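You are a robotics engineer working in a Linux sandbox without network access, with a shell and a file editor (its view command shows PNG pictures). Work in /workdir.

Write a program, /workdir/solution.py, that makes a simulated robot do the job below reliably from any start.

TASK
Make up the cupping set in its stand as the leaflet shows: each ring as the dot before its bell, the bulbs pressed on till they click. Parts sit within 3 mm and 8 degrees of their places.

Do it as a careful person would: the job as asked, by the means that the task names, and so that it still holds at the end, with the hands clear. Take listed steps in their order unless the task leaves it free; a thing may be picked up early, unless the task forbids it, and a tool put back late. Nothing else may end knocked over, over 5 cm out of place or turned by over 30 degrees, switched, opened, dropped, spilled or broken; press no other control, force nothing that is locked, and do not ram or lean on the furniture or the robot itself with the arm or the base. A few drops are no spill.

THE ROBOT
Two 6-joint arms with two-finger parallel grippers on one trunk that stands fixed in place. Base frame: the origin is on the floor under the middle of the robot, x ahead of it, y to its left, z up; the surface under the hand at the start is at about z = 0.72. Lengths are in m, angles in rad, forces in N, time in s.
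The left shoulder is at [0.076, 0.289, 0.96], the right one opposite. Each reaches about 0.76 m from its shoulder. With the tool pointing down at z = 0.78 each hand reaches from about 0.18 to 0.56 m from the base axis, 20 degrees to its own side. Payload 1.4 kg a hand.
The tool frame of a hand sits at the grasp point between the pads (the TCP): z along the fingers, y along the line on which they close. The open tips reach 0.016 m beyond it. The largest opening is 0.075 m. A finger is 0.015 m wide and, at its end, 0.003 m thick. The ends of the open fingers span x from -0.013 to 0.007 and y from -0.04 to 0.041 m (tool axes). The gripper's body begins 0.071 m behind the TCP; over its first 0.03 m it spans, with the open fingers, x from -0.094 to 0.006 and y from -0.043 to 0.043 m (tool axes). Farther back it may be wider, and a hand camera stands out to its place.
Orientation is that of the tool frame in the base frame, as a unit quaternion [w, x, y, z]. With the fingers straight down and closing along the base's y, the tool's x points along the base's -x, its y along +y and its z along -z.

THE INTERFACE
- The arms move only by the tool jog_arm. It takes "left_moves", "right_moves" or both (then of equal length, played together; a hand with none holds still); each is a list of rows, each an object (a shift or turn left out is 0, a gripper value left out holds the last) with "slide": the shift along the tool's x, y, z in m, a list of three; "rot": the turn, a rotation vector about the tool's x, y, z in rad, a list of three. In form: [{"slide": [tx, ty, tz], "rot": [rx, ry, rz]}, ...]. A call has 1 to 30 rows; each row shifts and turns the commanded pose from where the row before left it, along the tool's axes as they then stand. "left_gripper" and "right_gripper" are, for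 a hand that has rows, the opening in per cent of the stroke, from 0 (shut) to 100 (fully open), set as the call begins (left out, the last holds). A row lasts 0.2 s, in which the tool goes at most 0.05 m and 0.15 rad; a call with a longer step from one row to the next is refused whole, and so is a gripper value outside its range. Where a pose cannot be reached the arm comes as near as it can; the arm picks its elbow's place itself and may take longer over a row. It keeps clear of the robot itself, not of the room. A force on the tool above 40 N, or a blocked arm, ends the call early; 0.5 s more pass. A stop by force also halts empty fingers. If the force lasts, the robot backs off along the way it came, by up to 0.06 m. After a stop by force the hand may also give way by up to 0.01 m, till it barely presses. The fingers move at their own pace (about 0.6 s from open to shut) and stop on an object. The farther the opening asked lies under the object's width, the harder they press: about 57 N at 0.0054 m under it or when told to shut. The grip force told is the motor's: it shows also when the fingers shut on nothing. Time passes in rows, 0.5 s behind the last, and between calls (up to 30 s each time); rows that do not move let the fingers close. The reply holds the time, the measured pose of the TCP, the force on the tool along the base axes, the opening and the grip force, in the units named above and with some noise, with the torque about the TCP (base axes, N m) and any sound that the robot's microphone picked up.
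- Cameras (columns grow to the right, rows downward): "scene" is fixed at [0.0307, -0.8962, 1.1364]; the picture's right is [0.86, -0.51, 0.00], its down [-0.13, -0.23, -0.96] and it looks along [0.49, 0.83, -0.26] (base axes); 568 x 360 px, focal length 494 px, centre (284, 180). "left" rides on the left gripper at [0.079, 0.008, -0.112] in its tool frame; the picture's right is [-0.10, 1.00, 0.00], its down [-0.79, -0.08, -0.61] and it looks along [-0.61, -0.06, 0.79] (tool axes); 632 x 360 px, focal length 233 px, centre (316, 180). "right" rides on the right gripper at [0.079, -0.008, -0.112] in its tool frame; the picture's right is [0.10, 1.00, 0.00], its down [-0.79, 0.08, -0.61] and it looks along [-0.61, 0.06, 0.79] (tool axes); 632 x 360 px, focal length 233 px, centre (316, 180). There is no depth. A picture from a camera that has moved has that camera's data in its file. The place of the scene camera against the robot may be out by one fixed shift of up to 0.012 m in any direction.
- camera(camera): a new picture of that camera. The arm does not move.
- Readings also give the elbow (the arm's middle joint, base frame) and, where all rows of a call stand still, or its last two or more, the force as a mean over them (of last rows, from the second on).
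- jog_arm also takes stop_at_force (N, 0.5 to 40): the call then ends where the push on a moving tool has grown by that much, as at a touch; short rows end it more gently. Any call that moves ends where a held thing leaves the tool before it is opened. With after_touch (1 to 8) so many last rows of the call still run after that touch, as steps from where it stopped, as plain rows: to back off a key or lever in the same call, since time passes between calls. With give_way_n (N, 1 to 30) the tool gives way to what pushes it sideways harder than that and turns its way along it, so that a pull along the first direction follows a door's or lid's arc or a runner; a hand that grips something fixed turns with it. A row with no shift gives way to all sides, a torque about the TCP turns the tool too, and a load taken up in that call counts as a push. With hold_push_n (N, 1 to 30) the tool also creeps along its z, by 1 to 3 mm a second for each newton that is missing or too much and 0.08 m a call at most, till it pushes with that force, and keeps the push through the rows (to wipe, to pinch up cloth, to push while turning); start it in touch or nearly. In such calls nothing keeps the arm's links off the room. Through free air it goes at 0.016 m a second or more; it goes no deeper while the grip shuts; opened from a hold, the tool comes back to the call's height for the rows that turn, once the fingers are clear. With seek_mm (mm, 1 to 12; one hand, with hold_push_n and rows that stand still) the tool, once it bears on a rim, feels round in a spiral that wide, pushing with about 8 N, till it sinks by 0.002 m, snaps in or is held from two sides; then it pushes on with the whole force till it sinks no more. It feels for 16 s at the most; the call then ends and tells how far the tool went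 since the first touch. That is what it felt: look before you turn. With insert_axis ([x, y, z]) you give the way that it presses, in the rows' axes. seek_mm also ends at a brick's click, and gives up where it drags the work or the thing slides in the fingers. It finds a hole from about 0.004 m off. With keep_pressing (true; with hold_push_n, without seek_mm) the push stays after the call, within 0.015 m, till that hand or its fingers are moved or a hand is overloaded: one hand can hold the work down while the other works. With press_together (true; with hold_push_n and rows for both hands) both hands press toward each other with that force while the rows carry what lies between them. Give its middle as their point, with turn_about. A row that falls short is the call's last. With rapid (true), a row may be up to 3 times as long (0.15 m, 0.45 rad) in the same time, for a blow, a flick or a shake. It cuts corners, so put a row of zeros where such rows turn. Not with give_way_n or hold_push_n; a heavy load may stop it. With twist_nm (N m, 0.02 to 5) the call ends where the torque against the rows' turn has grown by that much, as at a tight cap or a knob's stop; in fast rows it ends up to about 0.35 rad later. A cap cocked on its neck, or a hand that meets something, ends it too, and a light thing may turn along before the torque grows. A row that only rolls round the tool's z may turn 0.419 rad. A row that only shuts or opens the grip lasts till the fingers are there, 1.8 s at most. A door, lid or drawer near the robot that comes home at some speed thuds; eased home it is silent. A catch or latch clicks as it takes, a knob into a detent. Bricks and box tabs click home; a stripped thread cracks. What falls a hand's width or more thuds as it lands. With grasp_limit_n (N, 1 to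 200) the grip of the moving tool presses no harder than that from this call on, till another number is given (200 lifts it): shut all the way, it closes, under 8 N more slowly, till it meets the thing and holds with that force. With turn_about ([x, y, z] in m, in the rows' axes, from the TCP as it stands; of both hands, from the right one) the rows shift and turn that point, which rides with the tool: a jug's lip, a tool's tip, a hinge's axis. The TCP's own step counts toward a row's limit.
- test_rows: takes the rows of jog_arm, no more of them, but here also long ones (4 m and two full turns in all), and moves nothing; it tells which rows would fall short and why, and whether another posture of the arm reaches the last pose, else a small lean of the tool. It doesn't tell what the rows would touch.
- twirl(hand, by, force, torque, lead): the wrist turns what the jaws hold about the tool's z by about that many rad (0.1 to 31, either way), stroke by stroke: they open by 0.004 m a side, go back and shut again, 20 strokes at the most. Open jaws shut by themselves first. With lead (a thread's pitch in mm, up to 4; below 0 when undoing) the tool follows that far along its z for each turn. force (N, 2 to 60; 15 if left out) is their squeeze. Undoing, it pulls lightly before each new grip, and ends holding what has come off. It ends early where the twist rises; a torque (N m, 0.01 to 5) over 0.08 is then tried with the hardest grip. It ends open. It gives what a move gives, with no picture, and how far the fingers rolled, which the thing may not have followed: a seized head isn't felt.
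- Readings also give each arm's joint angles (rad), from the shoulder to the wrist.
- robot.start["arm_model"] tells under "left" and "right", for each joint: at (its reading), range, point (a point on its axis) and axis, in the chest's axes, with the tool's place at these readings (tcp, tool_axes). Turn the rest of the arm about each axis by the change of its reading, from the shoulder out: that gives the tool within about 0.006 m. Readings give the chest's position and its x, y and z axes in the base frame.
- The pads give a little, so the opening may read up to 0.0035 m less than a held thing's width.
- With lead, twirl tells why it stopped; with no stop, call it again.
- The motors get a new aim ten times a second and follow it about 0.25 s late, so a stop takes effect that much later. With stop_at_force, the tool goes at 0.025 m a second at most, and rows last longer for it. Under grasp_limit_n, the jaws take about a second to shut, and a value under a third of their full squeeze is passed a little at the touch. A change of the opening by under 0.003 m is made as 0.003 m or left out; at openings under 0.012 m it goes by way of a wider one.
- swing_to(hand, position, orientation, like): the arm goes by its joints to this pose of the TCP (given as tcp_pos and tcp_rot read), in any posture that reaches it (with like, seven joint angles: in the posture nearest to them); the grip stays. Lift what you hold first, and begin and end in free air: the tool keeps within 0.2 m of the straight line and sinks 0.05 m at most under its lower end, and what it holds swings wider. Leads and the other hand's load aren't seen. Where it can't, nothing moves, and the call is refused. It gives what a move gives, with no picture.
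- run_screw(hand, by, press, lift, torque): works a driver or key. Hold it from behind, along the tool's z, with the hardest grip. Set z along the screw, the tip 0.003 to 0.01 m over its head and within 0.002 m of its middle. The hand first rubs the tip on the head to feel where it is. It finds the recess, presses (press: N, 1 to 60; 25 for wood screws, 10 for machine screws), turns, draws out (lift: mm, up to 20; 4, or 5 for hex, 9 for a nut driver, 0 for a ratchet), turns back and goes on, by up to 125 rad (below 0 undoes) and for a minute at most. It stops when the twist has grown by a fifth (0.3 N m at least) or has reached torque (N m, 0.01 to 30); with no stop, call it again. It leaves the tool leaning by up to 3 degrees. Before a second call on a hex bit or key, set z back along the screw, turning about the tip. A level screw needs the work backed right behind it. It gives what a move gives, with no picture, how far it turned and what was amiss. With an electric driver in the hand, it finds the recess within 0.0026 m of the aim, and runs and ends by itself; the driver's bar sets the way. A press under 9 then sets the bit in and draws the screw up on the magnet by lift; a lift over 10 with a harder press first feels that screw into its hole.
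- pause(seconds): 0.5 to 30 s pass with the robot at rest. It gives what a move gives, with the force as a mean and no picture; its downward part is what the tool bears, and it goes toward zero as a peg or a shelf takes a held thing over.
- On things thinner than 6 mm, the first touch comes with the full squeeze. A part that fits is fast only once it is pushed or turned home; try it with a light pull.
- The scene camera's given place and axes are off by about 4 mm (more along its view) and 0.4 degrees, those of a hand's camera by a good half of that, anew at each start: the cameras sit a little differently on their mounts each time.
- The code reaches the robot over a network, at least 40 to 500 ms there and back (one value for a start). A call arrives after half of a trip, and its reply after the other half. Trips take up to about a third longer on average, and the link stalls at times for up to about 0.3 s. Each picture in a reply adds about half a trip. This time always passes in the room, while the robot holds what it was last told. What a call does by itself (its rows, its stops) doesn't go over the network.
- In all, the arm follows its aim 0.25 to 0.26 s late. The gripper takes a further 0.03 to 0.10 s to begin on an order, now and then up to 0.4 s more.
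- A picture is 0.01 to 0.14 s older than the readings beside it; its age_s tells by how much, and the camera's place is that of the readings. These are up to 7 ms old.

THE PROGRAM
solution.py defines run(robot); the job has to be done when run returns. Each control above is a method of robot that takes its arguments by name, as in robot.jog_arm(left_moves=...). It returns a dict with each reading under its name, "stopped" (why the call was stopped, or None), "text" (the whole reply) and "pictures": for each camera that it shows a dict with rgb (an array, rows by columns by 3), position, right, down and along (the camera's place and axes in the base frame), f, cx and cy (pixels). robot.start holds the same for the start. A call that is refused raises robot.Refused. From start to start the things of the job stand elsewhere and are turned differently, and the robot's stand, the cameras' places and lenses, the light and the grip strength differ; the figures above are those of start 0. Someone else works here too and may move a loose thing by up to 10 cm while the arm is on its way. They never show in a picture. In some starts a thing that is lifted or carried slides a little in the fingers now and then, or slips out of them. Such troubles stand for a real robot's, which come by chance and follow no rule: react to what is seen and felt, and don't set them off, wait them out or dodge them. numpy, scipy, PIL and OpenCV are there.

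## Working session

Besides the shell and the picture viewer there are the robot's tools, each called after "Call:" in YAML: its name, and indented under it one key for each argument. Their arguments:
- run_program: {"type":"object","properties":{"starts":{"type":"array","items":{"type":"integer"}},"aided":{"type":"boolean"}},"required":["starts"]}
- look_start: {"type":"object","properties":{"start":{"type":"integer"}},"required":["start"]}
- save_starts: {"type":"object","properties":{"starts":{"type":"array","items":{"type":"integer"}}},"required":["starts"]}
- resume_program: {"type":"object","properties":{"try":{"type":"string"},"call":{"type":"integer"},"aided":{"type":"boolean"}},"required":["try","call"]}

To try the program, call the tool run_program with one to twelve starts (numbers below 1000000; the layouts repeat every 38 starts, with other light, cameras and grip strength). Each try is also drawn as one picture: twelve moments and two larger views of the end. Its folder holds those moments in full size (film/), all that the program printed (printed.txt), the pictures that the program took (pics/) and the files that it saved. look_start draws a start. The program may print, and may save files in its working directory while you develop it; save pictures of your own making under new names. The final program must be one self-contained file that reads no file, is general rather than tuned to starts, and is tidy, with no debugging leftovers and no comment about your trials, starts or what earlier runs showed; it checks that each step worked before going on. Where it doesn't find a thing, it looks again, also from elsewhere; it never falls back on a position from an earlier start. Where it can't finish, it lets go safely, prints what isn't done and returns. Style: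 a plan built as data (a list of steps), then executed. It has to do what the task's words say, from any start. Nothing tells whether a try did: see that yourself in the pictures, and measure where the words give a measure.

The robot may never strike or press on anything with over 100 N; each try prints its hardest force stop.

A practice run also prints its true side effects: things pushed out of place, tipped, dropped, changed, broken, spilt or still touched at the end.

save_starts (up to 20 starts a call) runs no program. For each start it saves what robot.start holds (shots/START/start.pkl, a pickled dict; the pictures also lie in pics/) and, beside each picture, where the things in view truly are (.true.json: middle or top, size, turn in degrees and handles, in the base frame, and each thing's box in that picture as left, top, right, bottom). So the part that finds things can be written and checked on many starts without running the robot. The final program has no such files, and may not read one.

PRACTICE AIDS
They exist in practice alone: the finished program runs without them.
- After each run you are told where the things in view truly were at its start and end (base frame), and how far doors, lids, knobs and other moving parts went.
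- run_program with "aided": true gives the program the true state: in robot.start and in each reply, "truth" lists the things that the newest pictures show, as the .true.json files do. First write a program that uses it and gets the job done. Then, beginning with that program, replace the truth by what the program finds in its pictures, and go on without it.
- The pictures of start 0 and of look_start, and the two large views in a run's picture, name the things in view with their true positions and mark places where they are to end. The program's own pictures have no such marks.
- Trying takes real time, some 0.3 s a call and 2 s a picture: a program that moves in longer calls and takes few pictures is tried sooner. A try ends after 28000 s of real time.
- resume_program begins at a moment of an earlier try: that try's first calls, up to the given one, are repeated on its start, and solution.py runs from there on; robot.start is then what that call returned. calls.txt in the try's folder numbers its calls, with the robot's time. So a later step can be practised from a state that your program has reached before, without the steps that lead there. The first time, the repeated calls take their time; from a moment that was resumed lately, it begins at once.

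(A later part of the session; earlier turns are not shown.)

```bash
cd /workdir && wc -l src/*.py && ls
```

```text
  148 src/a_geom.py
  218 src/b_pic.py
   69 src/c_parts.py
  341 src/c_sight.py
   69 src/d_hand.py
  247 src/e_arm.py
  259 src/f_plan.py
  353 src/g_job.py
  108 src/h_steps.py
 1812 total
__pycache__
ba.py
build.py
c1.py
c2.py
c3.py
c4.py
c5.py
c6.py
c7.py
dbg.py
dev.py
e19.py
e20.py
exp.py
fing.py
g1.py
g2.py
g3.py
g4.py
g5.py
g6.py
g7.py
h1.py
h2.py
h3.py
h4.py
h5.py
h6.py
kin.py
kin0.py
l1.py
l2.py
lay.py
main.py
mont.py
p0.py
p1.py
pics
replay.py
runs
shots
sim.py
solution.py
src
src_013
src_020
start0
t1.py
t10.py
t11.py
t12.py
t13.py
t14.py
t15.py
t16.py
t17.py
t17b.py
t18.py
t2.py
t3.py
t4.py
t5.py
t6.py
t7.py
t8.py
t9.py
tmp
trk0.py
up.py
v.py
```

```bash
cd /workdir && cat src/a_geom.py src/b_pic.py src/c_parts.py
```

```text
import copy
import functools
import itertools
from dataclasses import dataclass

import cv2
import numpy as np
from scipy.optimize import linear_sum_assignment
from scipy.spatial.transform import Rotation

# ---------------------------------------------------------------- poses

UP = np.array([0.0, 0.0, 1.0])
DOWN = np.diag([-1.0, 1.0, -1.0])  # tool axes with the fingers straight down
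DEG = np.pi / 180


def turn(axis, angle):
    """Rotation matrices about axis 0, 1 or 2, for one angle or an array of them."""
    c, s = np.cos(angle), np.sin(angle)
    i, j = (axis + 1) % 3, (axis + 2) % 3
    R = np.zeros(np.shape(angle) + (3, 3))
    R[..., axis, axis] = 1
    R[..., i, i] = R[..., j, j] = c
    R[..., j, i], R[..., i, j] = s, -s
    return R


def pose(R=np.eye(3), p=(0, 0, 0)):
    T = np.zeros(np.broadcast_shapes(np.shape(R)[:-2], np.shape(p)[:-1]) + (4, 4))
    T[..., :3, :3], T[..., :3, 3], T[..., 3, 3] = R, p, 1
    return T


def shifted(T, shift):
    return pose(T[..., :3, :3], T[..., :3, 3] + shift)


def inv(T):
    return np.linalg.inv(T)


def from_twist(v):
    return pose(Rotation.from_rotvec(v[3:]).as_matrix(), v[:3])


def to_twist(T):
    return np.r_[T[:3, 3], Rotation.from_matrix(T[:3, :3]).as_rotvec()]


def carry(T, points):
    return points @ np.swapaxes(T[..., :3, :3], -1, -2) + T[..., None, :3, 3]


def in_frame(T, points):
    return (points - T[:3, 3]) @ T[:3, :3]


def norm(v):
    return np.linalg.norm(v, axis=-1)


def unit(v):
    return v / (norm(v)[..., None] + 1e-12)


def angle_between(a, b):
    return np.arccos(np.clip(np.sum(unit(a) * unit(b), -1), -1, 1))


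def tool_pose(p, heading, tilt):
    """Fingers leaning from straight down towards `heading` by `tilt`, closing on a level line."""
    return pose(turn(2, heading) @ turn(1, -tilt) @ DOWN, p)


def moved(P, pivot, change):
    """The pose shifted, and turned about the pivot, along the axes that it is given in."""
    R = Rotation.from_rotvec(change[3:]).as_matrix()
    return pose(R @ P[:3, :3], R @ (P[:3, 3] - pivot) + pivot + change[:3])


def difference(goal, T):
    return np.r_[goal[:3, 3] - T[:3, 3], to_twist(goal @ inv(T))[3:]]


# ---------------------------------------------------------------- the arm's chain
# Angles are counted from the posture with a square elbow and the fingers down. The chain starts
# on the first joint's axis at the height of the shoulder.

JOINT_AXES = (2, 1, 1, 1, 0, 2)
LINKS = np.array([(0, 0, 0), (.02, 0, 0), (0, 0, .264), (.245, 0, .06), (0, 0, -.0739), (0, 0, 0)])
FLANGE = pose(DOWN, (-.044, 0, -.1664))
LOW = np.array([-2.5, -1.535, -1.535, -3.106, -1.53, -2.059])
HIGH = np.array([2.5, 2.059, 1.483, -.035, 1.53, 2.059])
STIFFNESS = np.array([80, 75, 80, 12, 12, 12])  # N m per rad
MASSES = ((1.3, (0, 0, .13)), (1.0, (.12, 0, .05)), (.45, (0, 0, -.04)), (.4, (0, 0, 0)), (.7, (0, 0, -.06)))


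def chain(q):
    """The frames of the six joints and of the tool."""
    frames, T = [], np.eye(4)
    for j, axis in enumerate(JOINT_AXES):
        T = T @ pose(turn(axis, q[..., j]), LINKS[j])
        frames.append(T)
    return frames + [T @ FLANGE]


def forward(q):
    return chain(q)[-1]


def jacobian(q):
    """The tool's shift and turn per joint angle, in the chain's base axes."""
    frames = chain(q)
    axes = np.array([F[:3, a] for F, a in zip(frames, JOINT_AXES)])
    levers = frames[-1][:3, 3] - np.array([F[:3, 3] for F in frames[:6]])
    return np.hstack([np.cross(axes, levers), axes]).T


def backward(T):
    """Joint angles with the elbow up for tool poses; NaN where out of reach."""
    R = T[..., :3, :3]
    wrist = T[..., :3, 3] - .044 * R[..., 0] - .1664 * R[..., 2]
    swing = np.arctan2(wrist[..., 1], wrist[..., 0])
    Q = turn(2, -swing) @ R @ DOWN
    pitch = np.arctan2(Q[..., 0, 2], Q[..., 2, 2])
    x = norm(wrist[..., :2]) + .0739 * np.sin(pitch) - .02
    z = wrist[..., 2] + .0739 * np.cos(pitch)
    upper, fore = .264, np.hypot(.245, .06)
    c = (x * x + z * z - upper ** 2 - fore ** 2) / (2 * upper * fore)
    elbow = np.where(abs(c) < 1, np.arccos(np.clip(c, -1, 1)), np.nan)
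    shoulder = np.arctan2(x, z) - np.arctan2(fore * np.sin(elbow), upper + fore * c)
    elbow = elbow - np.arctan2(.245, .06)
    return np.stack([swing, shoulder, elbow, pitch - shoulder - elbow,
                     -np.arcsin(np.clip(Q[..., 1, 2], -1, 1)), np.arctan2(Q[..., 1, 0], Q[..., 1, 1])], -1)


def weight_torques(q):
    frames = chain(q)
    torques = np.zeros(q.shape)
    for k, (mass, centre) in enumerate(MASSES, 1):
        at = frames[k][..., :3, :3] @ np.array(centre, float) + frames[k][..., :3, 3]
        for j in range(1, k + 1):
            moment = np.cross(at - frames[j][..., :3, 3], -9.81 * mass * UP)
            torques[..., j] += np.sum(moment * frames[j][..., :3, JOINT_AXES[j]], -1)
    return torques


# ---------------------------------------------------------------- the stand and its board
# The world frame has its origin on the floor under the stand's place on the board, x towards its back row.
# The board is fixed. The stand may slide, so it has a pose of its own.

TABLE_Z, BOARD_Z, STAND_Z = .720, .728, .752
STAND = (-.068, .068, -.135, .135)
BOARD = (-.150, .160, -.250, .250)
PEGS = (-.123, -.101, -.225, .225)  # a row of low pegs on the board
SEAT_X, DOT_X, DOT_RADIUS, SEAT_DEPTH = -.022, -.059, .005, .007
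SEAT_Y = (.108, .047, -.021, -.096)
BELL_RADII = (.015, .019, .023, .027)
BOTTLE_HOLE, MUSHROOM_HOLE = (.044, .070, .0168), (.044, -.060, .0068)


def inside(box, p, margin=0.0):
    return ((p[..., 0] > box[0] - margin) & (p[..., 0] < box[1] + margin)
            & (p[..., 1] > box[2] - margin) & (p[..., 1] < box[3] + margin))


def ground(p, stand):
    return np.where(inside(STAND, in_frame(stand, p)), STAND_Z, np.where(inside(BOARD, p), BOARD_Z, TABLE_Z))


def circle(count):
    t = (np.arange(count) + .5) * 2 * np.pi / count
    return np.c_[np.cos(t), np.sin(t), 0 * t]


def landmark_edges():
    """Points on the edges of the stand and the board, with their outward direction and kind."""
    points, outward, kinds = [], [], []

    def add(p, out, kind):
        points.append(p)
        outward.append(np.broadcast_to(out, p.shape))
        kinds.extend([kind] * len(p))

    for (x0, x1, y0, y1), z, kind, step in ((STAND, STAND_Z, "stand", .006), (BOARD, BOARD_Z, "board", .008)):
        corners = np.array([(x0, y0, z), (x1, y0, z), (x1, y1, z), (x0, y1, z)])
        for a, b in zip(corners, np.roll(corners, -1, 0)):
            share = np.linspace(0, 1, int(norm(b - a) / step))[1:-1, None]
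            add(a + share * (b - a), np.cross(unit(b - a), UP), kind)
    for y, radius in zip(SEAT_Y, BELL_RADII):
        add((SEAT_X, y, STAND_Z) + (radius + .0003) * circle(30), circle(30), "hole")
        add((DOT_X, y, STAND_Z) + DOT_RADIUS * circle(12), circle(12), "dot")
    for x, y, radius in (BOTTLE_HOLE, MUSHROOM_HOLE):
        add((x, y, STAND_Z) + radius * circle(24), circle(24), "hole")
    return np.vstack(points), np.vstack(outward), np.array(kinds)


EDGE_POINTS, EDGE_OUTWARD, EDGE_KINDS = landmark_edges()


# ---------------------------------------------------------------- pictures

class View:
    """A picture of a hand's camera, with the poses of the camera and the stand and the pixels that the hand hides."""

    def __init__(self, picture, camera, stand):
        self.rgb = cv2.GaussianBlur(picture["rgb"].astype(np.float32), (0, 0), .6)
        self.f, self.centre = picture["f"], np.array([picture["cx"], picture["cy"]])
        self.size = np.array(self.rgb.shape[1::-1])
        self.camera, self.stand = camera, stand
        self.hidden = np.zeros(self.rgb.shape[:2], np.uint8)
        self.maps = {}
        self.blur = .0004  # how far an outline as a whole may be off in it

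    def project(self, points, camera=None):
        camera = self.camera if camera is None else camera
        c = (points - camera[:3, 3]) @ camera[:3, :3]
        return c[..., :2] / np.maximum(c[..., 2:], 1e-3) * self.f + self.centre

    def sample(self, image, pixels):
        flat = np.clip(pixels.reshape(-1, 2) - .5, -10, 5000).astype(np.float32)
        padded = np.resize(flat, (len(flat) // 1000 + 1, 1000, 2))
        values = cv2.remap(image, padded, None, cv2.INTER_LINEAR, borderMode=cv2.BORDER_REPLICATE)
        return values.reshape(-1, *image.shape[2:])[:len(flat)].reshape(pixels.shape[:-1] + image.shape[2:])

    def open_at(self, pixels, hidden=None):
        within = np.all((pixels > 3) & (pixels < self.size - 3), -1)
        index = np.clip(pixels, 0, self.size - 1).astype(int)
        return within & ((self.hidden if hidden is None else hidden)[index[..., 1], index[..., 0]] == 0)

    def paint(self, mask, points, margin):
        """Marks the convex outline of the points, grown by `margin` pixels."""
        ahead = (points - self.camera[:3, 3]) @ self.camera[:3, 2] > .01
        if ahead.sum() > 2:
            hull = cv2.convexHull(np.clip(self.project(points[ahead]), -3000, 3000).astype(np.int32))
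            cv2.fillConvexPoly(mask, hull, 1)
            cv2.polylines(mask, [hull], True, 1, 2 * margin + 1)

    def behind_stand(self, points):
        points = in_frame(self.stand, points)
        ray = in_frame(self.stand, self.camera[:3, 3]) - points
        share = (STAND_Z - points[..., 2:]) / ray[..., 2:]
        blocked = inside(STAND, points + share * ray, .001) | inside(STAND, points + share / 2 * ray)
        return blocked & (share[..., 0] > 0)

    def across(self, points, along, out, camera):
        """Where edge points show, and the directions in the picture that cross the edge outwards."""
        pixels = self.project(points, camera)
        normals = unit(self.project(points + 1e-4 * along, camera) - pixels)[:, ::-1] * (1, -1)
        outward = np.sum((self.project(points + 1e-4 * out, camera) - pixels) * normals, 1)
        return pixels, normals * np.where(outward < 0, -1, 1)[:, None]

    def profiles(self, image, pixels, normals, reach):
        """Values across edges, from inside to outside, in steps of half a pixel."""
        steps = np.arange(-reach - 1, reach + 1.01, .5)
        across = pixels[:, None] + steps[:, None] * normals[:, None]
        along = (normals[:, ::-1] * (1, -1))[:, None]
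        return sum(self.sample(image, across + k * along) for k in (-1, 0, 1)) / 3


def strongest(response, reach, least):
    """Where each row of edge responses peaks, in pixels from its middle, and whether it does."""
    steps = np.linspace(-reach, reach, response.shape[1])
    best = np.clip(np.argmax(response * np.exp(-.3 * (steps / reach) ** 2), 1), 1, len(steps) - 2)
    a, b, c = (response[np.arange(len(best)), best + k] for k in (-1, 0, 1))
    return steps[best] + .25 * (a - c) / np.minimum(a - 2 * b + c, -1e-6), (b >= a) & (b >= c) & (b > least)


def robust_fit(misses, start, information, scale, rounds=3):
    """Gauss-Newton fit of small changes to edge misses in pixels, with a prior at zero.

    Returns the changes, the misses left and the information that the edges alone give."""
    x = np.array(start, float)
    for _ in range(rounds):
        r = misses(x)
        J = np.array([misses(x + 1e-5 * e) - r for e in np.eye(len(x))]).T / 1e-5
        weights = 1 / (1 + (r / scale) ** 2) ** 2 / max(scale, .7) ** 2
        H = J.T @ (J * weights[:, None])
        x = x - np.linalg.solve(H + information, J.T @ (weights * r) + information @ x)
    return x, misses(x), H


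@dataclass
class Sighting:
    camera: np.ndarray
    stand: np.ndarray
    information: np.ndarray  # on the camera's pose, from the edges alone
    fitting: int  # edge points
    in_sight: int

    def good(self):
        return self.fitting > max(25, .5 * self.in_sight)


def track_stand(view, camera, spread, reaches, hidden=None, stand=None, slide=1e-6):
    """Fits the poses of the camera and the stand to the edges of the stand and the board.

    `spread` is the covariance of `camera`, and the stand may be some `slide` metres off its pose."""
    view = copy.copy(view)
    view.camera, view.stand = camera, view.stand if stand is None else stand
    prior = np.diag(np.r_[np.zeros(6), np.array([slide, slide, 8 * slide]) ** -2])
    prior[:6, :6] = inv(spread)
    on_board = EDGE_KINDS[:, None] == "board"

    def stand_for(x):
        return view.stand @ pose(turn(2, x[8]), (x[6], x[7], 0))

    def points_for(x):
        return np.where(on_board, EDGE_POINTS, carry(stand_for(x), EDGE_POINTS))

    x, H, fitting, chosen = np.zeros(9), np.zeros((9, 9)), 0, []
    outward = np.where(on_board, EDGE_OUTWARD, EDGE_OUTWARD @ view.stand[:3, :3].T)
    facing = np.sum(unit(camera[:3, 3] - points_for(x)) * outward, 1)
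    usable = ~((EDGE_KINDS == "hole") & (facing > -.15)) & ~(view.behind_stand(EDGE_POINTS) & on_board[:, 0])
    for reach in reaches:
        now = camera @ from_twist(x[:6])
        chosen = np.flatnonzero(usable & view.open_at(view.project(points_for(x), now), hidden))
        if len(chosen) < 12:
            return Sighting(camera, view.stand, np.zeros((6, 6)), 0, len(chosen))
        pixels, normals = view.across(points_for(x)[chosen], np.cross(UP, outward[chosen]), outward[chosen], now)
        values = view.profiles(view.rgb, pixels, normals, reach)
        step = (values[:, 4:] - values[:, :-4]) / (values.mean(1, keepdims=True) + 15)
        light, kind = step.mean(2), EDGE_KINDS[chosen, None]
        response = np.select([kind == "dot", kind == "hole", (kind == "board") | (facing[chosen, None] > .1)],
                             [1.5 * norm(step - light[..., None]), light, -light], step[..., 2])
        offsets, found = strongest(response, reach, .06)
        which, normals, seen = chosen[found], normals[found], (pixels + offsets[:, None] * normals)[found]
        x, left, H = robust_fit(
            lambda v: np.sum((view.project(points_for(v)[which], camera @ from_twist(v[:6])) - seen) * normals, 1),
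            x, prior, reach / 3)
        fitting = int(np.sum(abs(left) < .8))
    return Sighting(camera @ from_twist(x[:6]), stand_for(x), H[:6, :6], fitting, len(chosen))


def wood_scores(view, camera, points, cell):
    """For a level grid of points, how much each looks like the stand's middle: wood with a pale rim all round."""
    pixels = view.project(points, camera)
    seen = view.open_at(pixels).astype(np.float32)
    rgb = view.sample(view.rgb, pixels) + 10
    warmth = np.log(rgb[..., 0] / rgb[..., 2]) * seen

    def mean(x, y, depth, width):
        size, shift = (int(width / cell), int(depth / cell)), (-round(x / cell), -round(y / cell))
        share = np.roll(cv2.blur(seen, size), shift, (0, 1))
        return np.where(share > .25, np.roll(cv2.blur(warmth, size), shift, (0, 1)) / (share + 1e-6), np.nan)

    wood = np.stack([mean(x, y, .06, .09) for x in (-.034, .034) for y in (-.088, 0, .088)])
    rim = np.stack([mean(-.1, 0, .03, .26), mean(.1, 0, .03, .26), mean(0, -.16, .13, .03), mean(0, .16, .13, .03)])
    contrast = np.nan_to_num(wood[:, None] - rim[None], nan=0)
    return np.minimum(contrast, .7).mean((0, 1)) + .3 * contrast.min((0, 1))


def stand_candidates(view, centre, yaws, nods):
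    """Likely poses of the camera against the stand, the best first. The stand is looked for around `centre`."""
    cell, found = .006, []
    grid = np.stack(np.meshgrid(np.arange(-.3, .3, cell), np.arange(-.5, .5, cell), [0], indexing="ij"), -1)[:, :, 0]
    for yaw, nod in itertools.product(yaws, nods):
        camera = view.camera @ pose(turn(0, nod))
        points = grid @ turn(2, yaw).T + (*centre, STAND_Z - .006)
        scores = wood_scores(view, camera, points, cell)
        best = np.unravel_index(np.argmax(scores), scores.shape)
        found.append((scores[best], inv(pose(turn(2, yaw), points[best] * (1, 1, 0))) @ camera))
    return [camera for _, camera in sorted(found, key=lambda f: -f[0])[:8]]


# ---------------------------------------------------------------- the parts
# Every part is a body of revolution. Its frame sits in the middle of its foot, with z along its axis.

@dataclass(eq=False)
class Shape:
    name: str
    look: str
    pieces: list  # convex pieces, each a list of (height, radius) in mm
    grips: list  # (height, radius) in mm where the fingers take it, and how much the planner dislikes that
    squeeze: float  # N
    give: float = .004  # by how much the opening may read less than its width
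    bore: float = 0.0  # radius of a hole right through it
    blank: tuple = ()  # ranges of height that don't have its look

    def __post_init__(self):
        self.pieces = [np.array(p, float) / 1000 for p in self.pieces]
        self.skins = [(p[:, None, 1:] * circle(40) + p[:, None, :1] * UP).reshape(-1, 3) for p in self.pieces]
        self.skin = np.vstack(self.skins)
        self.profile = np.vstack(self.pieces)
        self.height, self.radius = self.profile.max(0)
        solid = np.zeros((600, 400), np.uint8)  # half millimetres, from 0.1 m under the foot
        for p in self.pieces:
            corners = np.vstack([(p[0, 0], 0), p, (p[-1, 0], 0)])[:, ::-1] * 2000 + (0, 200)
            cv2.fillPoly(solid, [corners.round().astype(np.int32)], 1)
        outer, inner = (cv2.distanceTransform(m, cv2.DIST_L2, 5) for m in (1 - solid, solid))
        self.distances = (outer - np.maximum(inner - 1, 0)) / 2000

    def distance(self, P, points):
        local = in_frame(P, points)
        rows = np.clip(local[..., 2] * 2000 + 200.5, 0, 599).astype(int)
        return self.distances[rows, np.minimum(np.hypot(local[..., 0], local[..., 1]) * 2000 + .5, 399).astype(int)]

    def balls(self):
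        z = np.arange(.002, self.height, .006)
        return z[:, None] * UP, np.interp(z, *self.profile[np.argsort(self.profile[:, 0], kind="stable")].T)


def bell(name, radius):
    r = radius * 1000
    dome = [(22 + 20 * np.sin(a), 7.7 + (r - 7.7) * np.cos(a)) for a in np.arange(0, 91, 15) * DEG]
    return Shape(name + " bell", "glass", [[(0, r)] + dome, [(40, 7.7), (51, 7.7)], [(51, 6), (62, 6)]],
                 [(47, 7.7, .5), (15, r, 0)], 35, blank=((.0015, .006),))


def ring(colour):
    return Shape(colour + " ring", colour, [[(0, 12.3), (10, 12.3)]], [(5, 12.3, 0)], 5, bore=.0083)


BOTTLE = Shape("oil bottle", "brown", [[(0, 14), (2.5, 16), (57, 16), (63, 13), (68, 9)], [(68, 10.7), (86, 10.7)]],
               [(77, 10.7, 0), (48, 16, 0)], 35, blank=((.012, .050), (.067, .1)))
MUSHROOM = Shape("mushroom", "jade", [[(0, 6.5), (34, 6.5)], [(33, 10), (36, 17), (39, 18.8), (44, 16.6), (48, 11), (50, 4)]],
                 [(39, 18.8, 0)], 50)
BULB = Shape("bulb", "pink", [[(0, 10.5), (15, 10.5)],
                              [(29 - 18 * np.cos(a), 18 * np.sin(a)) for a in np.arange(30, 181, 15) * DEG]],
             [(29, 18, 0)], 20, give=.012)
BELLS = [bell(name, r) for name, r in zip(("tiny", "small", "medium", "large"), BELL_RADII)]
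RINGS = [ring(colour) for colour in ("yellow", "green", "blue", "purple")]


@dataclass(eq=False)
class Part:
    shape: Shape
    pose: np.ndarray = None  # None while it is lost
    placed: bool = False

    def middle(self):
        return self.pose[:3, 3] + self.pose[:3, 2] * self.shape.height / 2
```

```bash
cd /workdir && cat src/c_sight.py src/d_hand.py
```

```text
# ---------------------------------------------------------------- seeing the parts

# Colours as log(red / green), log(green / blue) and log(brightness), each against the board's.
PALETTE = {
    "pale": [(0, 0, 0), (.02, .03, -.4), (0, -.03, -.15), (-.07, -.08, .25), (-.03, -.06, .1), (.03, .04, -1)],
    "mat": [(-.13, .04, -.15), (-.17, .08, -.7), (-.07, .03, -.3)],
    "wood": [(.18, .2, -.1), (.23, .3, -.6), (.1, .14, 0), (.07, .22, .1)],
    "dark": [(-.02, -.08, -1.9)],
    "glass": [(-.09, -.06, -.3), (-.16, -.04, -.4), (-.08, -.06, -.7)],
    "pink": [(.33, -.13, -.2), (.37, -.07, -.8), (.2, -.14, .05)],
    "brown": [(.36, .27, -1.3), (.2, .1, -1.6), (.45, .4, -1.2)],
    "jade": [(-.35, .18, -.35), (-.29, .2, -1.1)],
    "yellow": [(.05, .6, -.2), (.12, .95, -.7), (.05, .55, -1), (-.05, .4, 0), (.12, .7, -1.6)],
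    "green": [(-.5, .33, -.8), (-.7, .55, -1.2), (-.42, .33, -1.5)],
    "blue": [(-.42, -.52, -.7), (-.3, -.35, -1.2)],
    "purple": [(.25, -.62, -.8), (.12, -.38, -1.2)],
}
ALIKE = {"jade": ["green"], "green": ["jade"], "brown": ["dark"]}
COLOUR_LOW, COLOUR_STEP, COLOUR_CELLS = np.array([-.8, -.8, -2.2]), np.array([.012, .012, .1]), (120, 150, 28)
LEAFLET_FOOT, LEAFLET_FACE = np.array([.172, 0, TABLE_Z]), unit(np.array([-.28, 0, .125]))


def level_grid(box, step, z=0.0):
    x, y = np.meshgrid(np.arange(box[0], box[1], step), np.arange(box[2], box[3], step), indexing="ij")
    return np.stack([x, y, 0 * x + z], -1)


def board_colour(view):
    points = level_grid(BOARD, .01, BOARD_Z).reshape(-1, 3)
    pixels = view.project(points)
    colours = view.sample(view.rgb, pixels)
    usable = view.open_at(pixels) & ~inside(STAND, in_frame(view.stand, points), .005) & ~view.behind_stand(points)
    usable &= colours.max(1) < 251
    return np.median(colours[usable], 0) if usable.sum() > 150 else None


def colour_tables():
    """For each look and each cell of colours: 1 where it clearly is this look, -1 where it clearly isn't."""
    cells = np.stack(np.meshgrid(*(np.arange(n) for n in COLOUR_CELLS), indexing="ij"), -1).reshape(-1, 3)
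    colours = (COLOUR_LOW + cells * COLOUR_STEP).astype(np.float32)
    distances = {look: np.minimum.reduce([norm((colours - np.float32(c)) * np.float32((1, 1, .2))) for c in samples])
                 for look, samples in PALETTE.items()}
    tables = {}
    for look in PALETTE:
        own = [look] + ALIKE.get(look, [])
        near = np.minimum.reduce([distances[n] for n in own])
        far = np.minimum.reduce([d for n, d in distances.items() if n not in own])
        tables[look] = np.clip(2.5 * (far - near) / (far + near + .02), -1, 1)
    return tables


COLOUR_TABLES = colour_tables()


def colour_features(rgb, white):
    logs = np.log(rgb + 5) - np.log(white + 5)
    return np.stack([logs[..., 0] - logs[..., 1], logs[..., 1] - logs[..., 2], logs.mean(-1)], -1)


def sort_colours(view, white):
    """Gives the view its pixels' colour cells, and the pictures in which glass shows."""
    cells = np.round((colour_features(view.rgb, np.float32(white)) - COLOUR_LOW) / COLOUR_STEP).astype(int)
    view.cells = np.ravel_multi_index(np.moveaxis(cells, -1, 0), COLOUR_CELLS, mode="clip").astype(np.int32)
    view.blueness = np.log(view.rgb + 10) @ np.float32((-1.6, 0, .6))
    # Glass before wood looks pale, so pale counts as glass where nothing pale is behind.
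    pale, wood = np.zeros((2,) + view.hidden.shape, np.uint8)
    view.paint(pale, level_grid(BOARD, .0099, BOARD_Z).reshape(-1, 3), 3)
    view.paint(pale, level_grid((0, .3, -.4, .4), .02).reshape(-1, 3)[:, [0, 1, 0]] * (.447, 1, 1) + LEAFLET_FOOT, 3)
    view.paint(wood, carry(view.stand, level_grid((-.064, .065, -.132, .133), .008, STAND_Z).reshape(-1, 3)), 0)
    glass = evidence(view, "glass")
    view.maps["glass"] = np.where(pale > wood, glass, np.maximum(glass, np.minimum(evidence(view, "pale"), .5)))


def evidence(view, look):
    if look not in view.maps:
        view.maps[look] = COLOUR_TABLES[look][view.cells]
    return view.maps[look]


def outline(shape, view, P):
    """Points on the outline of a part in a view, their pixels and the directions that cross it outwards."""
    def hull(skin):
        points = carry(P, skin)
        pixels = view.project(points)
        order = cv2.convexHull(pixels.astype(np.float32), returnPoints=False)[:, 0]
        return np.c_[skin[:, 2], points, pixels][np.r_[order, order[0]]]

    def along(corners):
        way = np.r_[0, np.cumsum(norm(np.diff(corners[:, 4:], axis=0)))]
        count = int(np.clip(way[-1] / 3, 12, 80))
        at = ((np.arange(count) + .5) * way[-1] / count + np.array([[0], [-1], [1]])) % way[-1]
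        here, before, after = np.stack([np.interp(at, way, c) for c in corners.T], -1)
        return np.c_[here, unit(after[:, 4:] - before[:, 4:])[:, ::-1] * (1, -1)]

    def outside(corners, edge):
        normals = unit(np.diff(corners[:, 4:], axis=0))[:, ::-1] * (1, -1)
        return (edge[:, 4:6] @ normals.T - np.sum(corners[1:, 4:] * normals, 1)).max(1)

    hulls, edges = [hull(skin) for skin in shape.skins], []
    for corners in hulls:
        edge = along(corners)
        for other in hulls:
            edge = edge if other is corners else edge[outside(other, edge) > 1.5]
        edges.append(edge)
    if shape.bore:
        mouths = [hull(shape.bore * circle(40) + z * UP) for z in (0, shape.height)]
        for corners, other in (mouths, mouths[::-1]):
            edge = along(corners)
            edges.append(edge[outside(other, edge) < -1.5] * (1, 1, 1, 1, 1, 1, -1, -1))
    edge = np.vstack(edges)
    for low, high in shape.blank:
        edge = edge[(edge[:, 0] < low) | (edge[:, 0] > high)]
    return edge[:, 1:4], edge[:, 4:6], edge[:, 6:]


def scale_at(view, point):
    """Pixels per metre at this point; 0 if it is out of sight."""
    depth = (point - view.camera[:3, 3]) @ view.camera[:3, 2]
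    return view.f / depth if depth > .05 and np.all(abs(view.project(point) - view.centre) < view.size / 2) else 0


def contrasts(shape, view, P, shifts, hidden=None):
    """For shifts of a part: the sum over its outline of how much it looks like an edge, and the share in sight."""
    points, _, normals = outline(shape, view, P)
    pixels = view.project(points + shifts[:, None])
    across = normals * scale_at(view, P[:3, 3] + P[:3, 2] * shape.height / 2) * .001
    seen = view.open_at(pixels, hidden) & ~view.behind_stand(points + .002 * UP)
    inner, outer = (5, 1.5) if shape.look == "glass" else (2, 2.5)
    inner, outer = pixels - inner * across, pixels + outer * across
    look = evidence(view, shape.look)
    values = (view.sample(look, inner) - view.sample(look, outer)) / 2
    if shape.look == "glass":
        values = values / 2 + np.clip(view.sample(view.blueness, inner) - view.sample(view.blueness, outer), -.3, .3) / .6
    return (values * seen).mean(1), seen.mean(1)


def edge_offsets(shape, view, pixels, normals, reach, scale):
    """How far outside the predicted outline the part's edge shows, in pixels, and where it does."""
    if shape.look == "glass":
        half = int(np.clip(round(.004 * scale), 2, 12))
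        values = view.profiles(view.blueness, pixels, normals, reach + half / 2 - 1)
        sums = np.cumsum(np.pad(values, ((0, 0), (1, 0))), 1)
        boxes = (sums[:, half:] - sums[:, :-half]) / half
        return strongest(boxes[:, :-half - 1] - boxes[:, half + 1:], reach, .06)
    values = view.profiles(evidence(view, shape.look), pixels, normals, reach)
    offsets, found = strongest(values[:, :-4] - values[:, 4:], reach, .35)
    values = view.profiles(view.rgb, pixels + offsets[:, None] * normals, normals, 2)
    change = unit(values[:, -2] - values[:, 3])[:, None]
    finer, sharp = strongest(np.sum((values[:, 5:-1] - values[:, 1:-5]) * change, 2), 1.5, 10)
    return offsets + finer * sharp, found


# Heights on a bell, and how far inside its outline the glass there begins to look blue.
GLASS_INSETS = np.array([(1, 6, 13, 19, 25, 40, 43, 57, 60), (.2, 2.9, 2.6, 1.9, 1.5, 1.2, .2, .2, .9)]) / 1000


def edge_equations(shape, view, P, reach, hidden):
    """Normal equations for the shift and turn of a part about its middle, from one view; and the edge counts."""
    middle = P[:3, 3] + P[:3, 2] * shape.height / 2
    scale = scale_at(view, middle)
    if not scale:
        return np.zeros((6, 6)), np.zeros(6), np.zeros(2)
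    points, pixels, normals = outline(shape, view, P)
    seen = view.open_at(pixels, hidden) & ~view.behind_stand(points + .002 * UP)
    if seen.sum() < 6:
        return np.zeros((6, 6)), np.zeros(6), np.zeros(2)
    points, pixels, normals = points[seen], pixels[seen], normals[seen]
    insets = np.interp(in_frame(P, points)[:, 2:], *GLASS_INSETS) * scale * (shape.look == "glass")
    offsets, found = edge_offsets(shape, view, pixels - insets * normals, normals, max(2, round(reach * scale)), scale)
    slopes = np.sum((view.project(points[:, None] + 1e-5 * np.eye(3)) - pixels[:, None]) * normals[:, None], 2) / 1e-5
    J = np.hstack([slopes, np.cross(points - middle, slopes), normals])
    spread = max(reach / 2.5, .001 if shape.look == "glass" else .0005) * scale + .3
    weights = found / (1 + (offsets / spread) ** 2) ** 2 / spread ** 2 / 2
    H, b = J.T @ (J * weights[:, None]), J.T @ (weights * offsets)
    gain = H[:6, 6:] @ inv(H[6:, 6:] + np.eye(2) / (view.blur * scale) ** 2)
    counts = np.sum(found & (abs(offsets) < spread)), len(offsets)
    return H[:6, :6] - gain @ H[6:, :6], b[:6] - gain @ b[6:], np.array(counts)


def lowest_gap(shape, P, stand):
    """The point of a part that is nearest to the ground, and its height over it."""
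    points = carry(P, shape.skin)
    gaps = points[:, 2] - ground(points, stand)
    return points[np.argmin(gaps)], gaps.min()


def fit_part(shape, start, sights, information, reaches, resting=False):
    """Fits a part's pose to its outline in (view, hidden) pairs.

    `information` tells how well the shift and turn about its middle are known at `start`. Returns the
    pose, the information on it, the number of edge points that fit and the number in sight."""
    P, total = start, np.zeros(6)
    for reach in reaches:
        middle = P[:3, 3] + P[:3, 2] * shape.height / 2
        H, b, counts = (sum(x) for x in zip(*[edge_equations(shape, v, P, reach, hidden) for v, hidden in sights]))
        if resting:
            point, gap = lowest_gap(shape, P, sights[-1][0].stand)
            J, weight = np.r_[UP, np.cross(point - middle, UP)], 1 / (.0005 ** 2 + gap ** 2)
            H, b = H + weight * np.outer(J, J), b - weight * J * gap
        change = np.linalg.solve(H + information, b - information @ total)
        P, total = moved(P, middle, change), total + change
    return P, H + information, *counts


def loose(shift, angle):
    return np.diag(np.repeat([shift, angle], 3) ** -2.0)


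def resting_pose(shape, middle, R, stand):
    P = pose(R, middle - R[:, 2] * shape.height / 2)
    under = carry(P, shape.skin)
    return shifted(P, UP * (ground(middle, stand) - under[:, 2].min()))


def level_around(spots, radius, stand):
    """Whether the ground is flat within this radius: no edge, peg or hole."""
    around = spots[..., None, :] + radius * circle(12)
    heights = ground(around, stand)
    return (np.ptp(heights, axis=-1) == 0) & np.all((heights < STAND_Z) & ~inside(PEGS, around), -1)


def fit_resting(shape, start, sights, reaches=(.008, .006, .005, .004, .003, .003, .002, .0015)):
    """The pose of a part on the ground and how well it matches. It leans only if that matches clearly better."""
    def fitted(start, information, resting):
        P, _, fitting, in_sight = fit_part(shape, start, sights, information, reaches, resting)
        return P, match(shape, P, sights, fitting, in_sight)

    stand = sights[-1][0].stand
    P, score = fitted(start, loose(.01, .3), True)
    if shape.bore and P[2, 2] < 0:
        P = P @ pose(turn(0, np.pi), UP * shape.height)
    tilt = angle_between(P[:3, 2], UP)
    if tilt > 50 * DEG:
        return P, score
    middle = carry(start if start[2, 2] > .99 else P, UP[None] * shape.height / 2)[0]
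    upright = fitted(resting_pose(shape, middle, np.eye(3), stand), np.diag([1e4, 1e4, 1e10, 1e7, 1e7, 1e7]), False)
    margin = .2 if tilt < 5 * DEG or level_around(middle, shape.radius + .004, stand) else .04
    return (P, score) if score > upright[1] + margin else upright


SEARCHED = (-.33, .17, -.42, .345)
LYING = [turn(2, yaw) @ turn(1, tilt) for tilt in (75 * DEG, 100 * DEG) for yaw in np.arange(0, 360, 30) * DEG]
LEANING = [turn(2, yaw) @ turn(1, tilt) for tilt in (30 * DEG, 90 * DEG) for yaw in np.arange(0, 360, 60) * DEG]


def spots(look, views, box, heights, count):
    """Places at which most views show this look, the clearest first."""
    cell = .004
    points = level_grid(box, cell)
    points[..., 2] = ground(points, views[-1].stand)
    points = points + np.multiply.outer(heights, UP)[:, None, None]
    total, weight = np.zeros(points.shape[:-1]), np.full(points.shape[:-1], .7)
    for view in views:
        pixels = view.project(points)
        seen = view.open_at(pixels) & ~view.behind_stand(points)
        total += seen * view.sample(evidence(view, look), pixels)
        weight += seen
    scores = np.array([cv2.blur(np.maximum(layer + .3, 0), (5, 5)) for layer in total / weight]).max(0)
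    found = []
    for _ in range(count):
        best = np.unravel_index(np.argmax(scores), scores.shape)
        if scores[best] < .15:
            break
        found.append(points[0][best] - heights[0] * UP)
        scores[norm(points[0][..., :2] - found[-1][:2]) < .03] = 0
    return found


def best_views(views, point, count):
    useful = [v for v in views if scale_at(v, point) and v.open_at(v.project(point))]
    return sorted(useful, key=lambda v: norm(v.camera[:3, 3] - point))[:count]


def likeliest_poses(shape, spot, views, count=3):
    """Resting poses near the spot that match the views best."""
    stand = views[-1].stand
    shifts = level_grid((-.015, .016, -.015, .016), .003).reshape(-1, 3)
    shifts[:, 2] = ground(spot + shifts, stand) - ground(spot, stand)
    tried = []
    for R in [np.eye(3)] + (LEANING if shape.bore else LYING):
        P = resting_pose(shape, spot, R, stand)
        values, shares = (sum(x) for x in zip(*[contrasts(shape, v, P, shifts) for v in views]))
        scores = values / (shares + .5)
        tried.append((scores.max() + .05 * (R[2, 2] == 1), shifted(P, shifts[np.argmax(scores)])))
    return [P for _, P in sorted(tried, key=lambda t: -t[0])[:count]]


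def clarity(shape, P, sights):
    """How clearly a part shows at this pose: 1 at best, 0 for not at all; and in how many views."""
    values, shares = (sum(x)[0] for x in zip(*[contrasts(shape, v, P, np.zeros((1, 3)), hidden) for v, hidden in sights]))
    return values / (shares + .3), shares


def match(shape, P, sights, fitting, in_sight):
    return (clarity(shape, P, sights)[0] + fitting / (in_sight + 5)) / 2


def masked(view, part, parts):
    """The view, with the pixels that the hand or other parts hide of this part."""
    hidden = view.hidden.copy()
    eye = view.camera[:3, 3]
    for other in parts:
        if other is not part and other.pose is not None:
            if other.shape.look == part.shape.look or norm(other.middle() - eye) < norm(part.middle() - eye):
                for skin in other.shape.skins:
                    view.paint(hidden, carry(other.pose, skin), 2)
    return view, hidden


def find_parts(lost, known, views, earlier=(), box=SEARCHED):
    """Gives poses to those of the lost parts that the views show clearly, where they were `earlier` or elsewhere."""
    finds = []
    for part in earlier:
        sights = [masked(v, part, known) for v in best_views(views, part.middle(), 5)]
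        if sights:
            P, score = fit_resting(part.shape, part.pose, sights)
            finds.append((score, Part(part.shape, P)))
    for look in {part.shape.look for part in lost}:
        shapes = {part.shape for part in lost if part.shape.look == look}
        count = sum(part.shape.look == look for part in lost + known) + 2
        for spot in spots(look, views, box, SPOT_HEIGHTS.get(look, (.006,)), count):
            near = best_views(views, spot + .01 * UP, 5)
            for shape in shapes if near else ():
                sights = [masked(v, Part(shape, pose(p=spot)), known) for v in near]
                for start in likeliest_poses(shape, spot, near):
                    P, score = fit_resting(shape, start, sights)
                    finds.append((score, Part(shape, P)))
    taken = list(known)
    for score, find in sorted(finds, key=lambda f: -f[0]):
        part = next((p for p in lost if p.shape is find.shape and p.pose is None), None)
        if part and score > CLEAR and all(o.shape.distance(o.pose, find.middle()) > .005 and
                                          find.shape.distance(find.pose, o.middle()) > .005 for o in taken):
            part.pose, part.score = find.pose, score
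            taken.append(part)
    return finds


CLEAR = .2
SPOT_HEIGHTS = {"glass": (.016, .028), "pink": (.022,), "brown": (.005, .016, .058), "jade": (.016, .04)}


# ---------------------------------------------------------------- the hand

FULL_OPENING = .075
FINGER_FRONT = .0058
# A finger from its tip to its root, in the tool frame: z, thickness, x of its back edge.
FINGER = np.array([(15.5, 2.6, -4.8), (8, 4, -11.8), (0, 5.4, -18.6), (-10, 7.1, -24.7), (-20, 11, -31.2),
                   (-30, 15.2, -37.8), (-42, 22, -60), (-52, 29, -88), (-64, 36, -92)]) / 1000


def hand_outline(width):
    """Convex pieces of the hand, as its own camera sees them."""
    pieces = [np.array(list(itertools.product((-.094, .007), (-.05, .05), (-.06, -.10))))]
    for s, ends in itertools.product((-1, 1), (FINGER[:4], FINGER[3:6], FINGER[5:])):
        corners = [(x, y, z) for z, thick, back in ends
                   for x, y in ((FINGER_FRONT, 0), (FINGER_FRONT, thick), (back, 0), (back, .0025))]
        pieces.append((np.array(corners) + (0, width / 2, 0)) * (1, s, 1))
    return pieces


def hand_balls(width):
    """Balls that cover the hand: their middles in the tool frame, and their radii."""
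    finger = []
    for z in np.array([15.5, 11, 5, -3, -12, -21, -30, -41, -52, -62]) / 1000:
        thick, back = (np.interp(-z, -FINGER[:, 0], FINGER[:, k]) for k in (1, 2))
        inset = min(thick / 2, .007) if z < .015 else 0
        for x in np.linspace(FINGER_FRONT - inset, back + inset, 3 if z > -.035 else 5):
            across = {inset, thick - inset} if x > back / 2 else {inset}
            finger += [(x, width / 2 + y, z, inset) for y in across]
    body = [(x, y, -.078, .014) for x in np.linspace(-.084, -.004, 4) for y in (-.034, -.011, .011, .034)]
    body += [(-.044, 0, z, .034) for z in (-.115, -.145, -.175)]
    body += [(x, 0, -.122, .012) for x in (0, .02, .04, .06)] + [(.087, y, -.121, .021) for y in (-.007, .007)]
    balls = np.vstack([finger, np.array(finger) * (1, -1, 1, 1), body])
    return balls[:, :3], balls[:, 3]


def finger_edges(width):
    """Points on the outline of the open fingers, with the directions along it and out of it."""
    z, thick, back = FINGER[:6].T
    outer, inner = np.c_[0 * z + FINGER_FRONT, thick, z], np.c_[back, 0 * z, z]
    tip = np.array([(FINGER_FRONT, 0, z[0])])
    found = []
    for line, out in ((outer, (0, 1, 0)), (np.vstack([tip, inner]), (0, -1, 0)), (np.vstack([tip, outer[:1]]), UP)):
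        for s, (a, b), share in itertools.product((-1, 1), zip(line, line[1:]), (.125, .375, .625, .875)):
            found.append(np.array([a + share * (b - a) + (0, width / 2, 0), unit(b - a), out]) * (1, s, 1))
    return np.swapaxes(found, 0, 1)


def fit_fingers(sightings, mount):
    """The camera's pose in the frame of the fingers, from (view, width) of the empty, open hand."""
    x = np.zeros(6)
    for reach in (10, 7, 4, 3, 2):
        camera, edges = from_twist(x) @ mount, []
        for view, width in sightings:
            points, along, out = finger_edges(width)
            pixels, normals = view.across(points, along, out, camera)
            light = view.rgb.max(2)
            values = view.profiles(light, pixels, normals, reach)
            dark = values[:, :-4]
            offsets, roughly = strongest((values[:, 4:] - dark) / (dark + 40) * (dark < 130), reach, .3)
            pixels = pixels + offsets[:, None] * normals
            values = view.profiles(light, pixels, normals, 2)
            offsets, found = strongest(values[:, 4:] - values[:, :-4], 2, 25)
            edges.append(np.hstack([points, normals, pixels + offsets[:, None] * normals])[roughly & found])
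        points, normals, seen = np.split(np.vstack(edges), (3, 5), 1)
        x, _, _ = robust_fit(lambda v: np.sum((view.project(points, from_twist(v) @ mount) - seen) * normals, 1),
                             x, np.diag(np.repeat([.0023, .004], 3) ** -2), reach / 3, 2)
    return from_twist(x) @ mount
```

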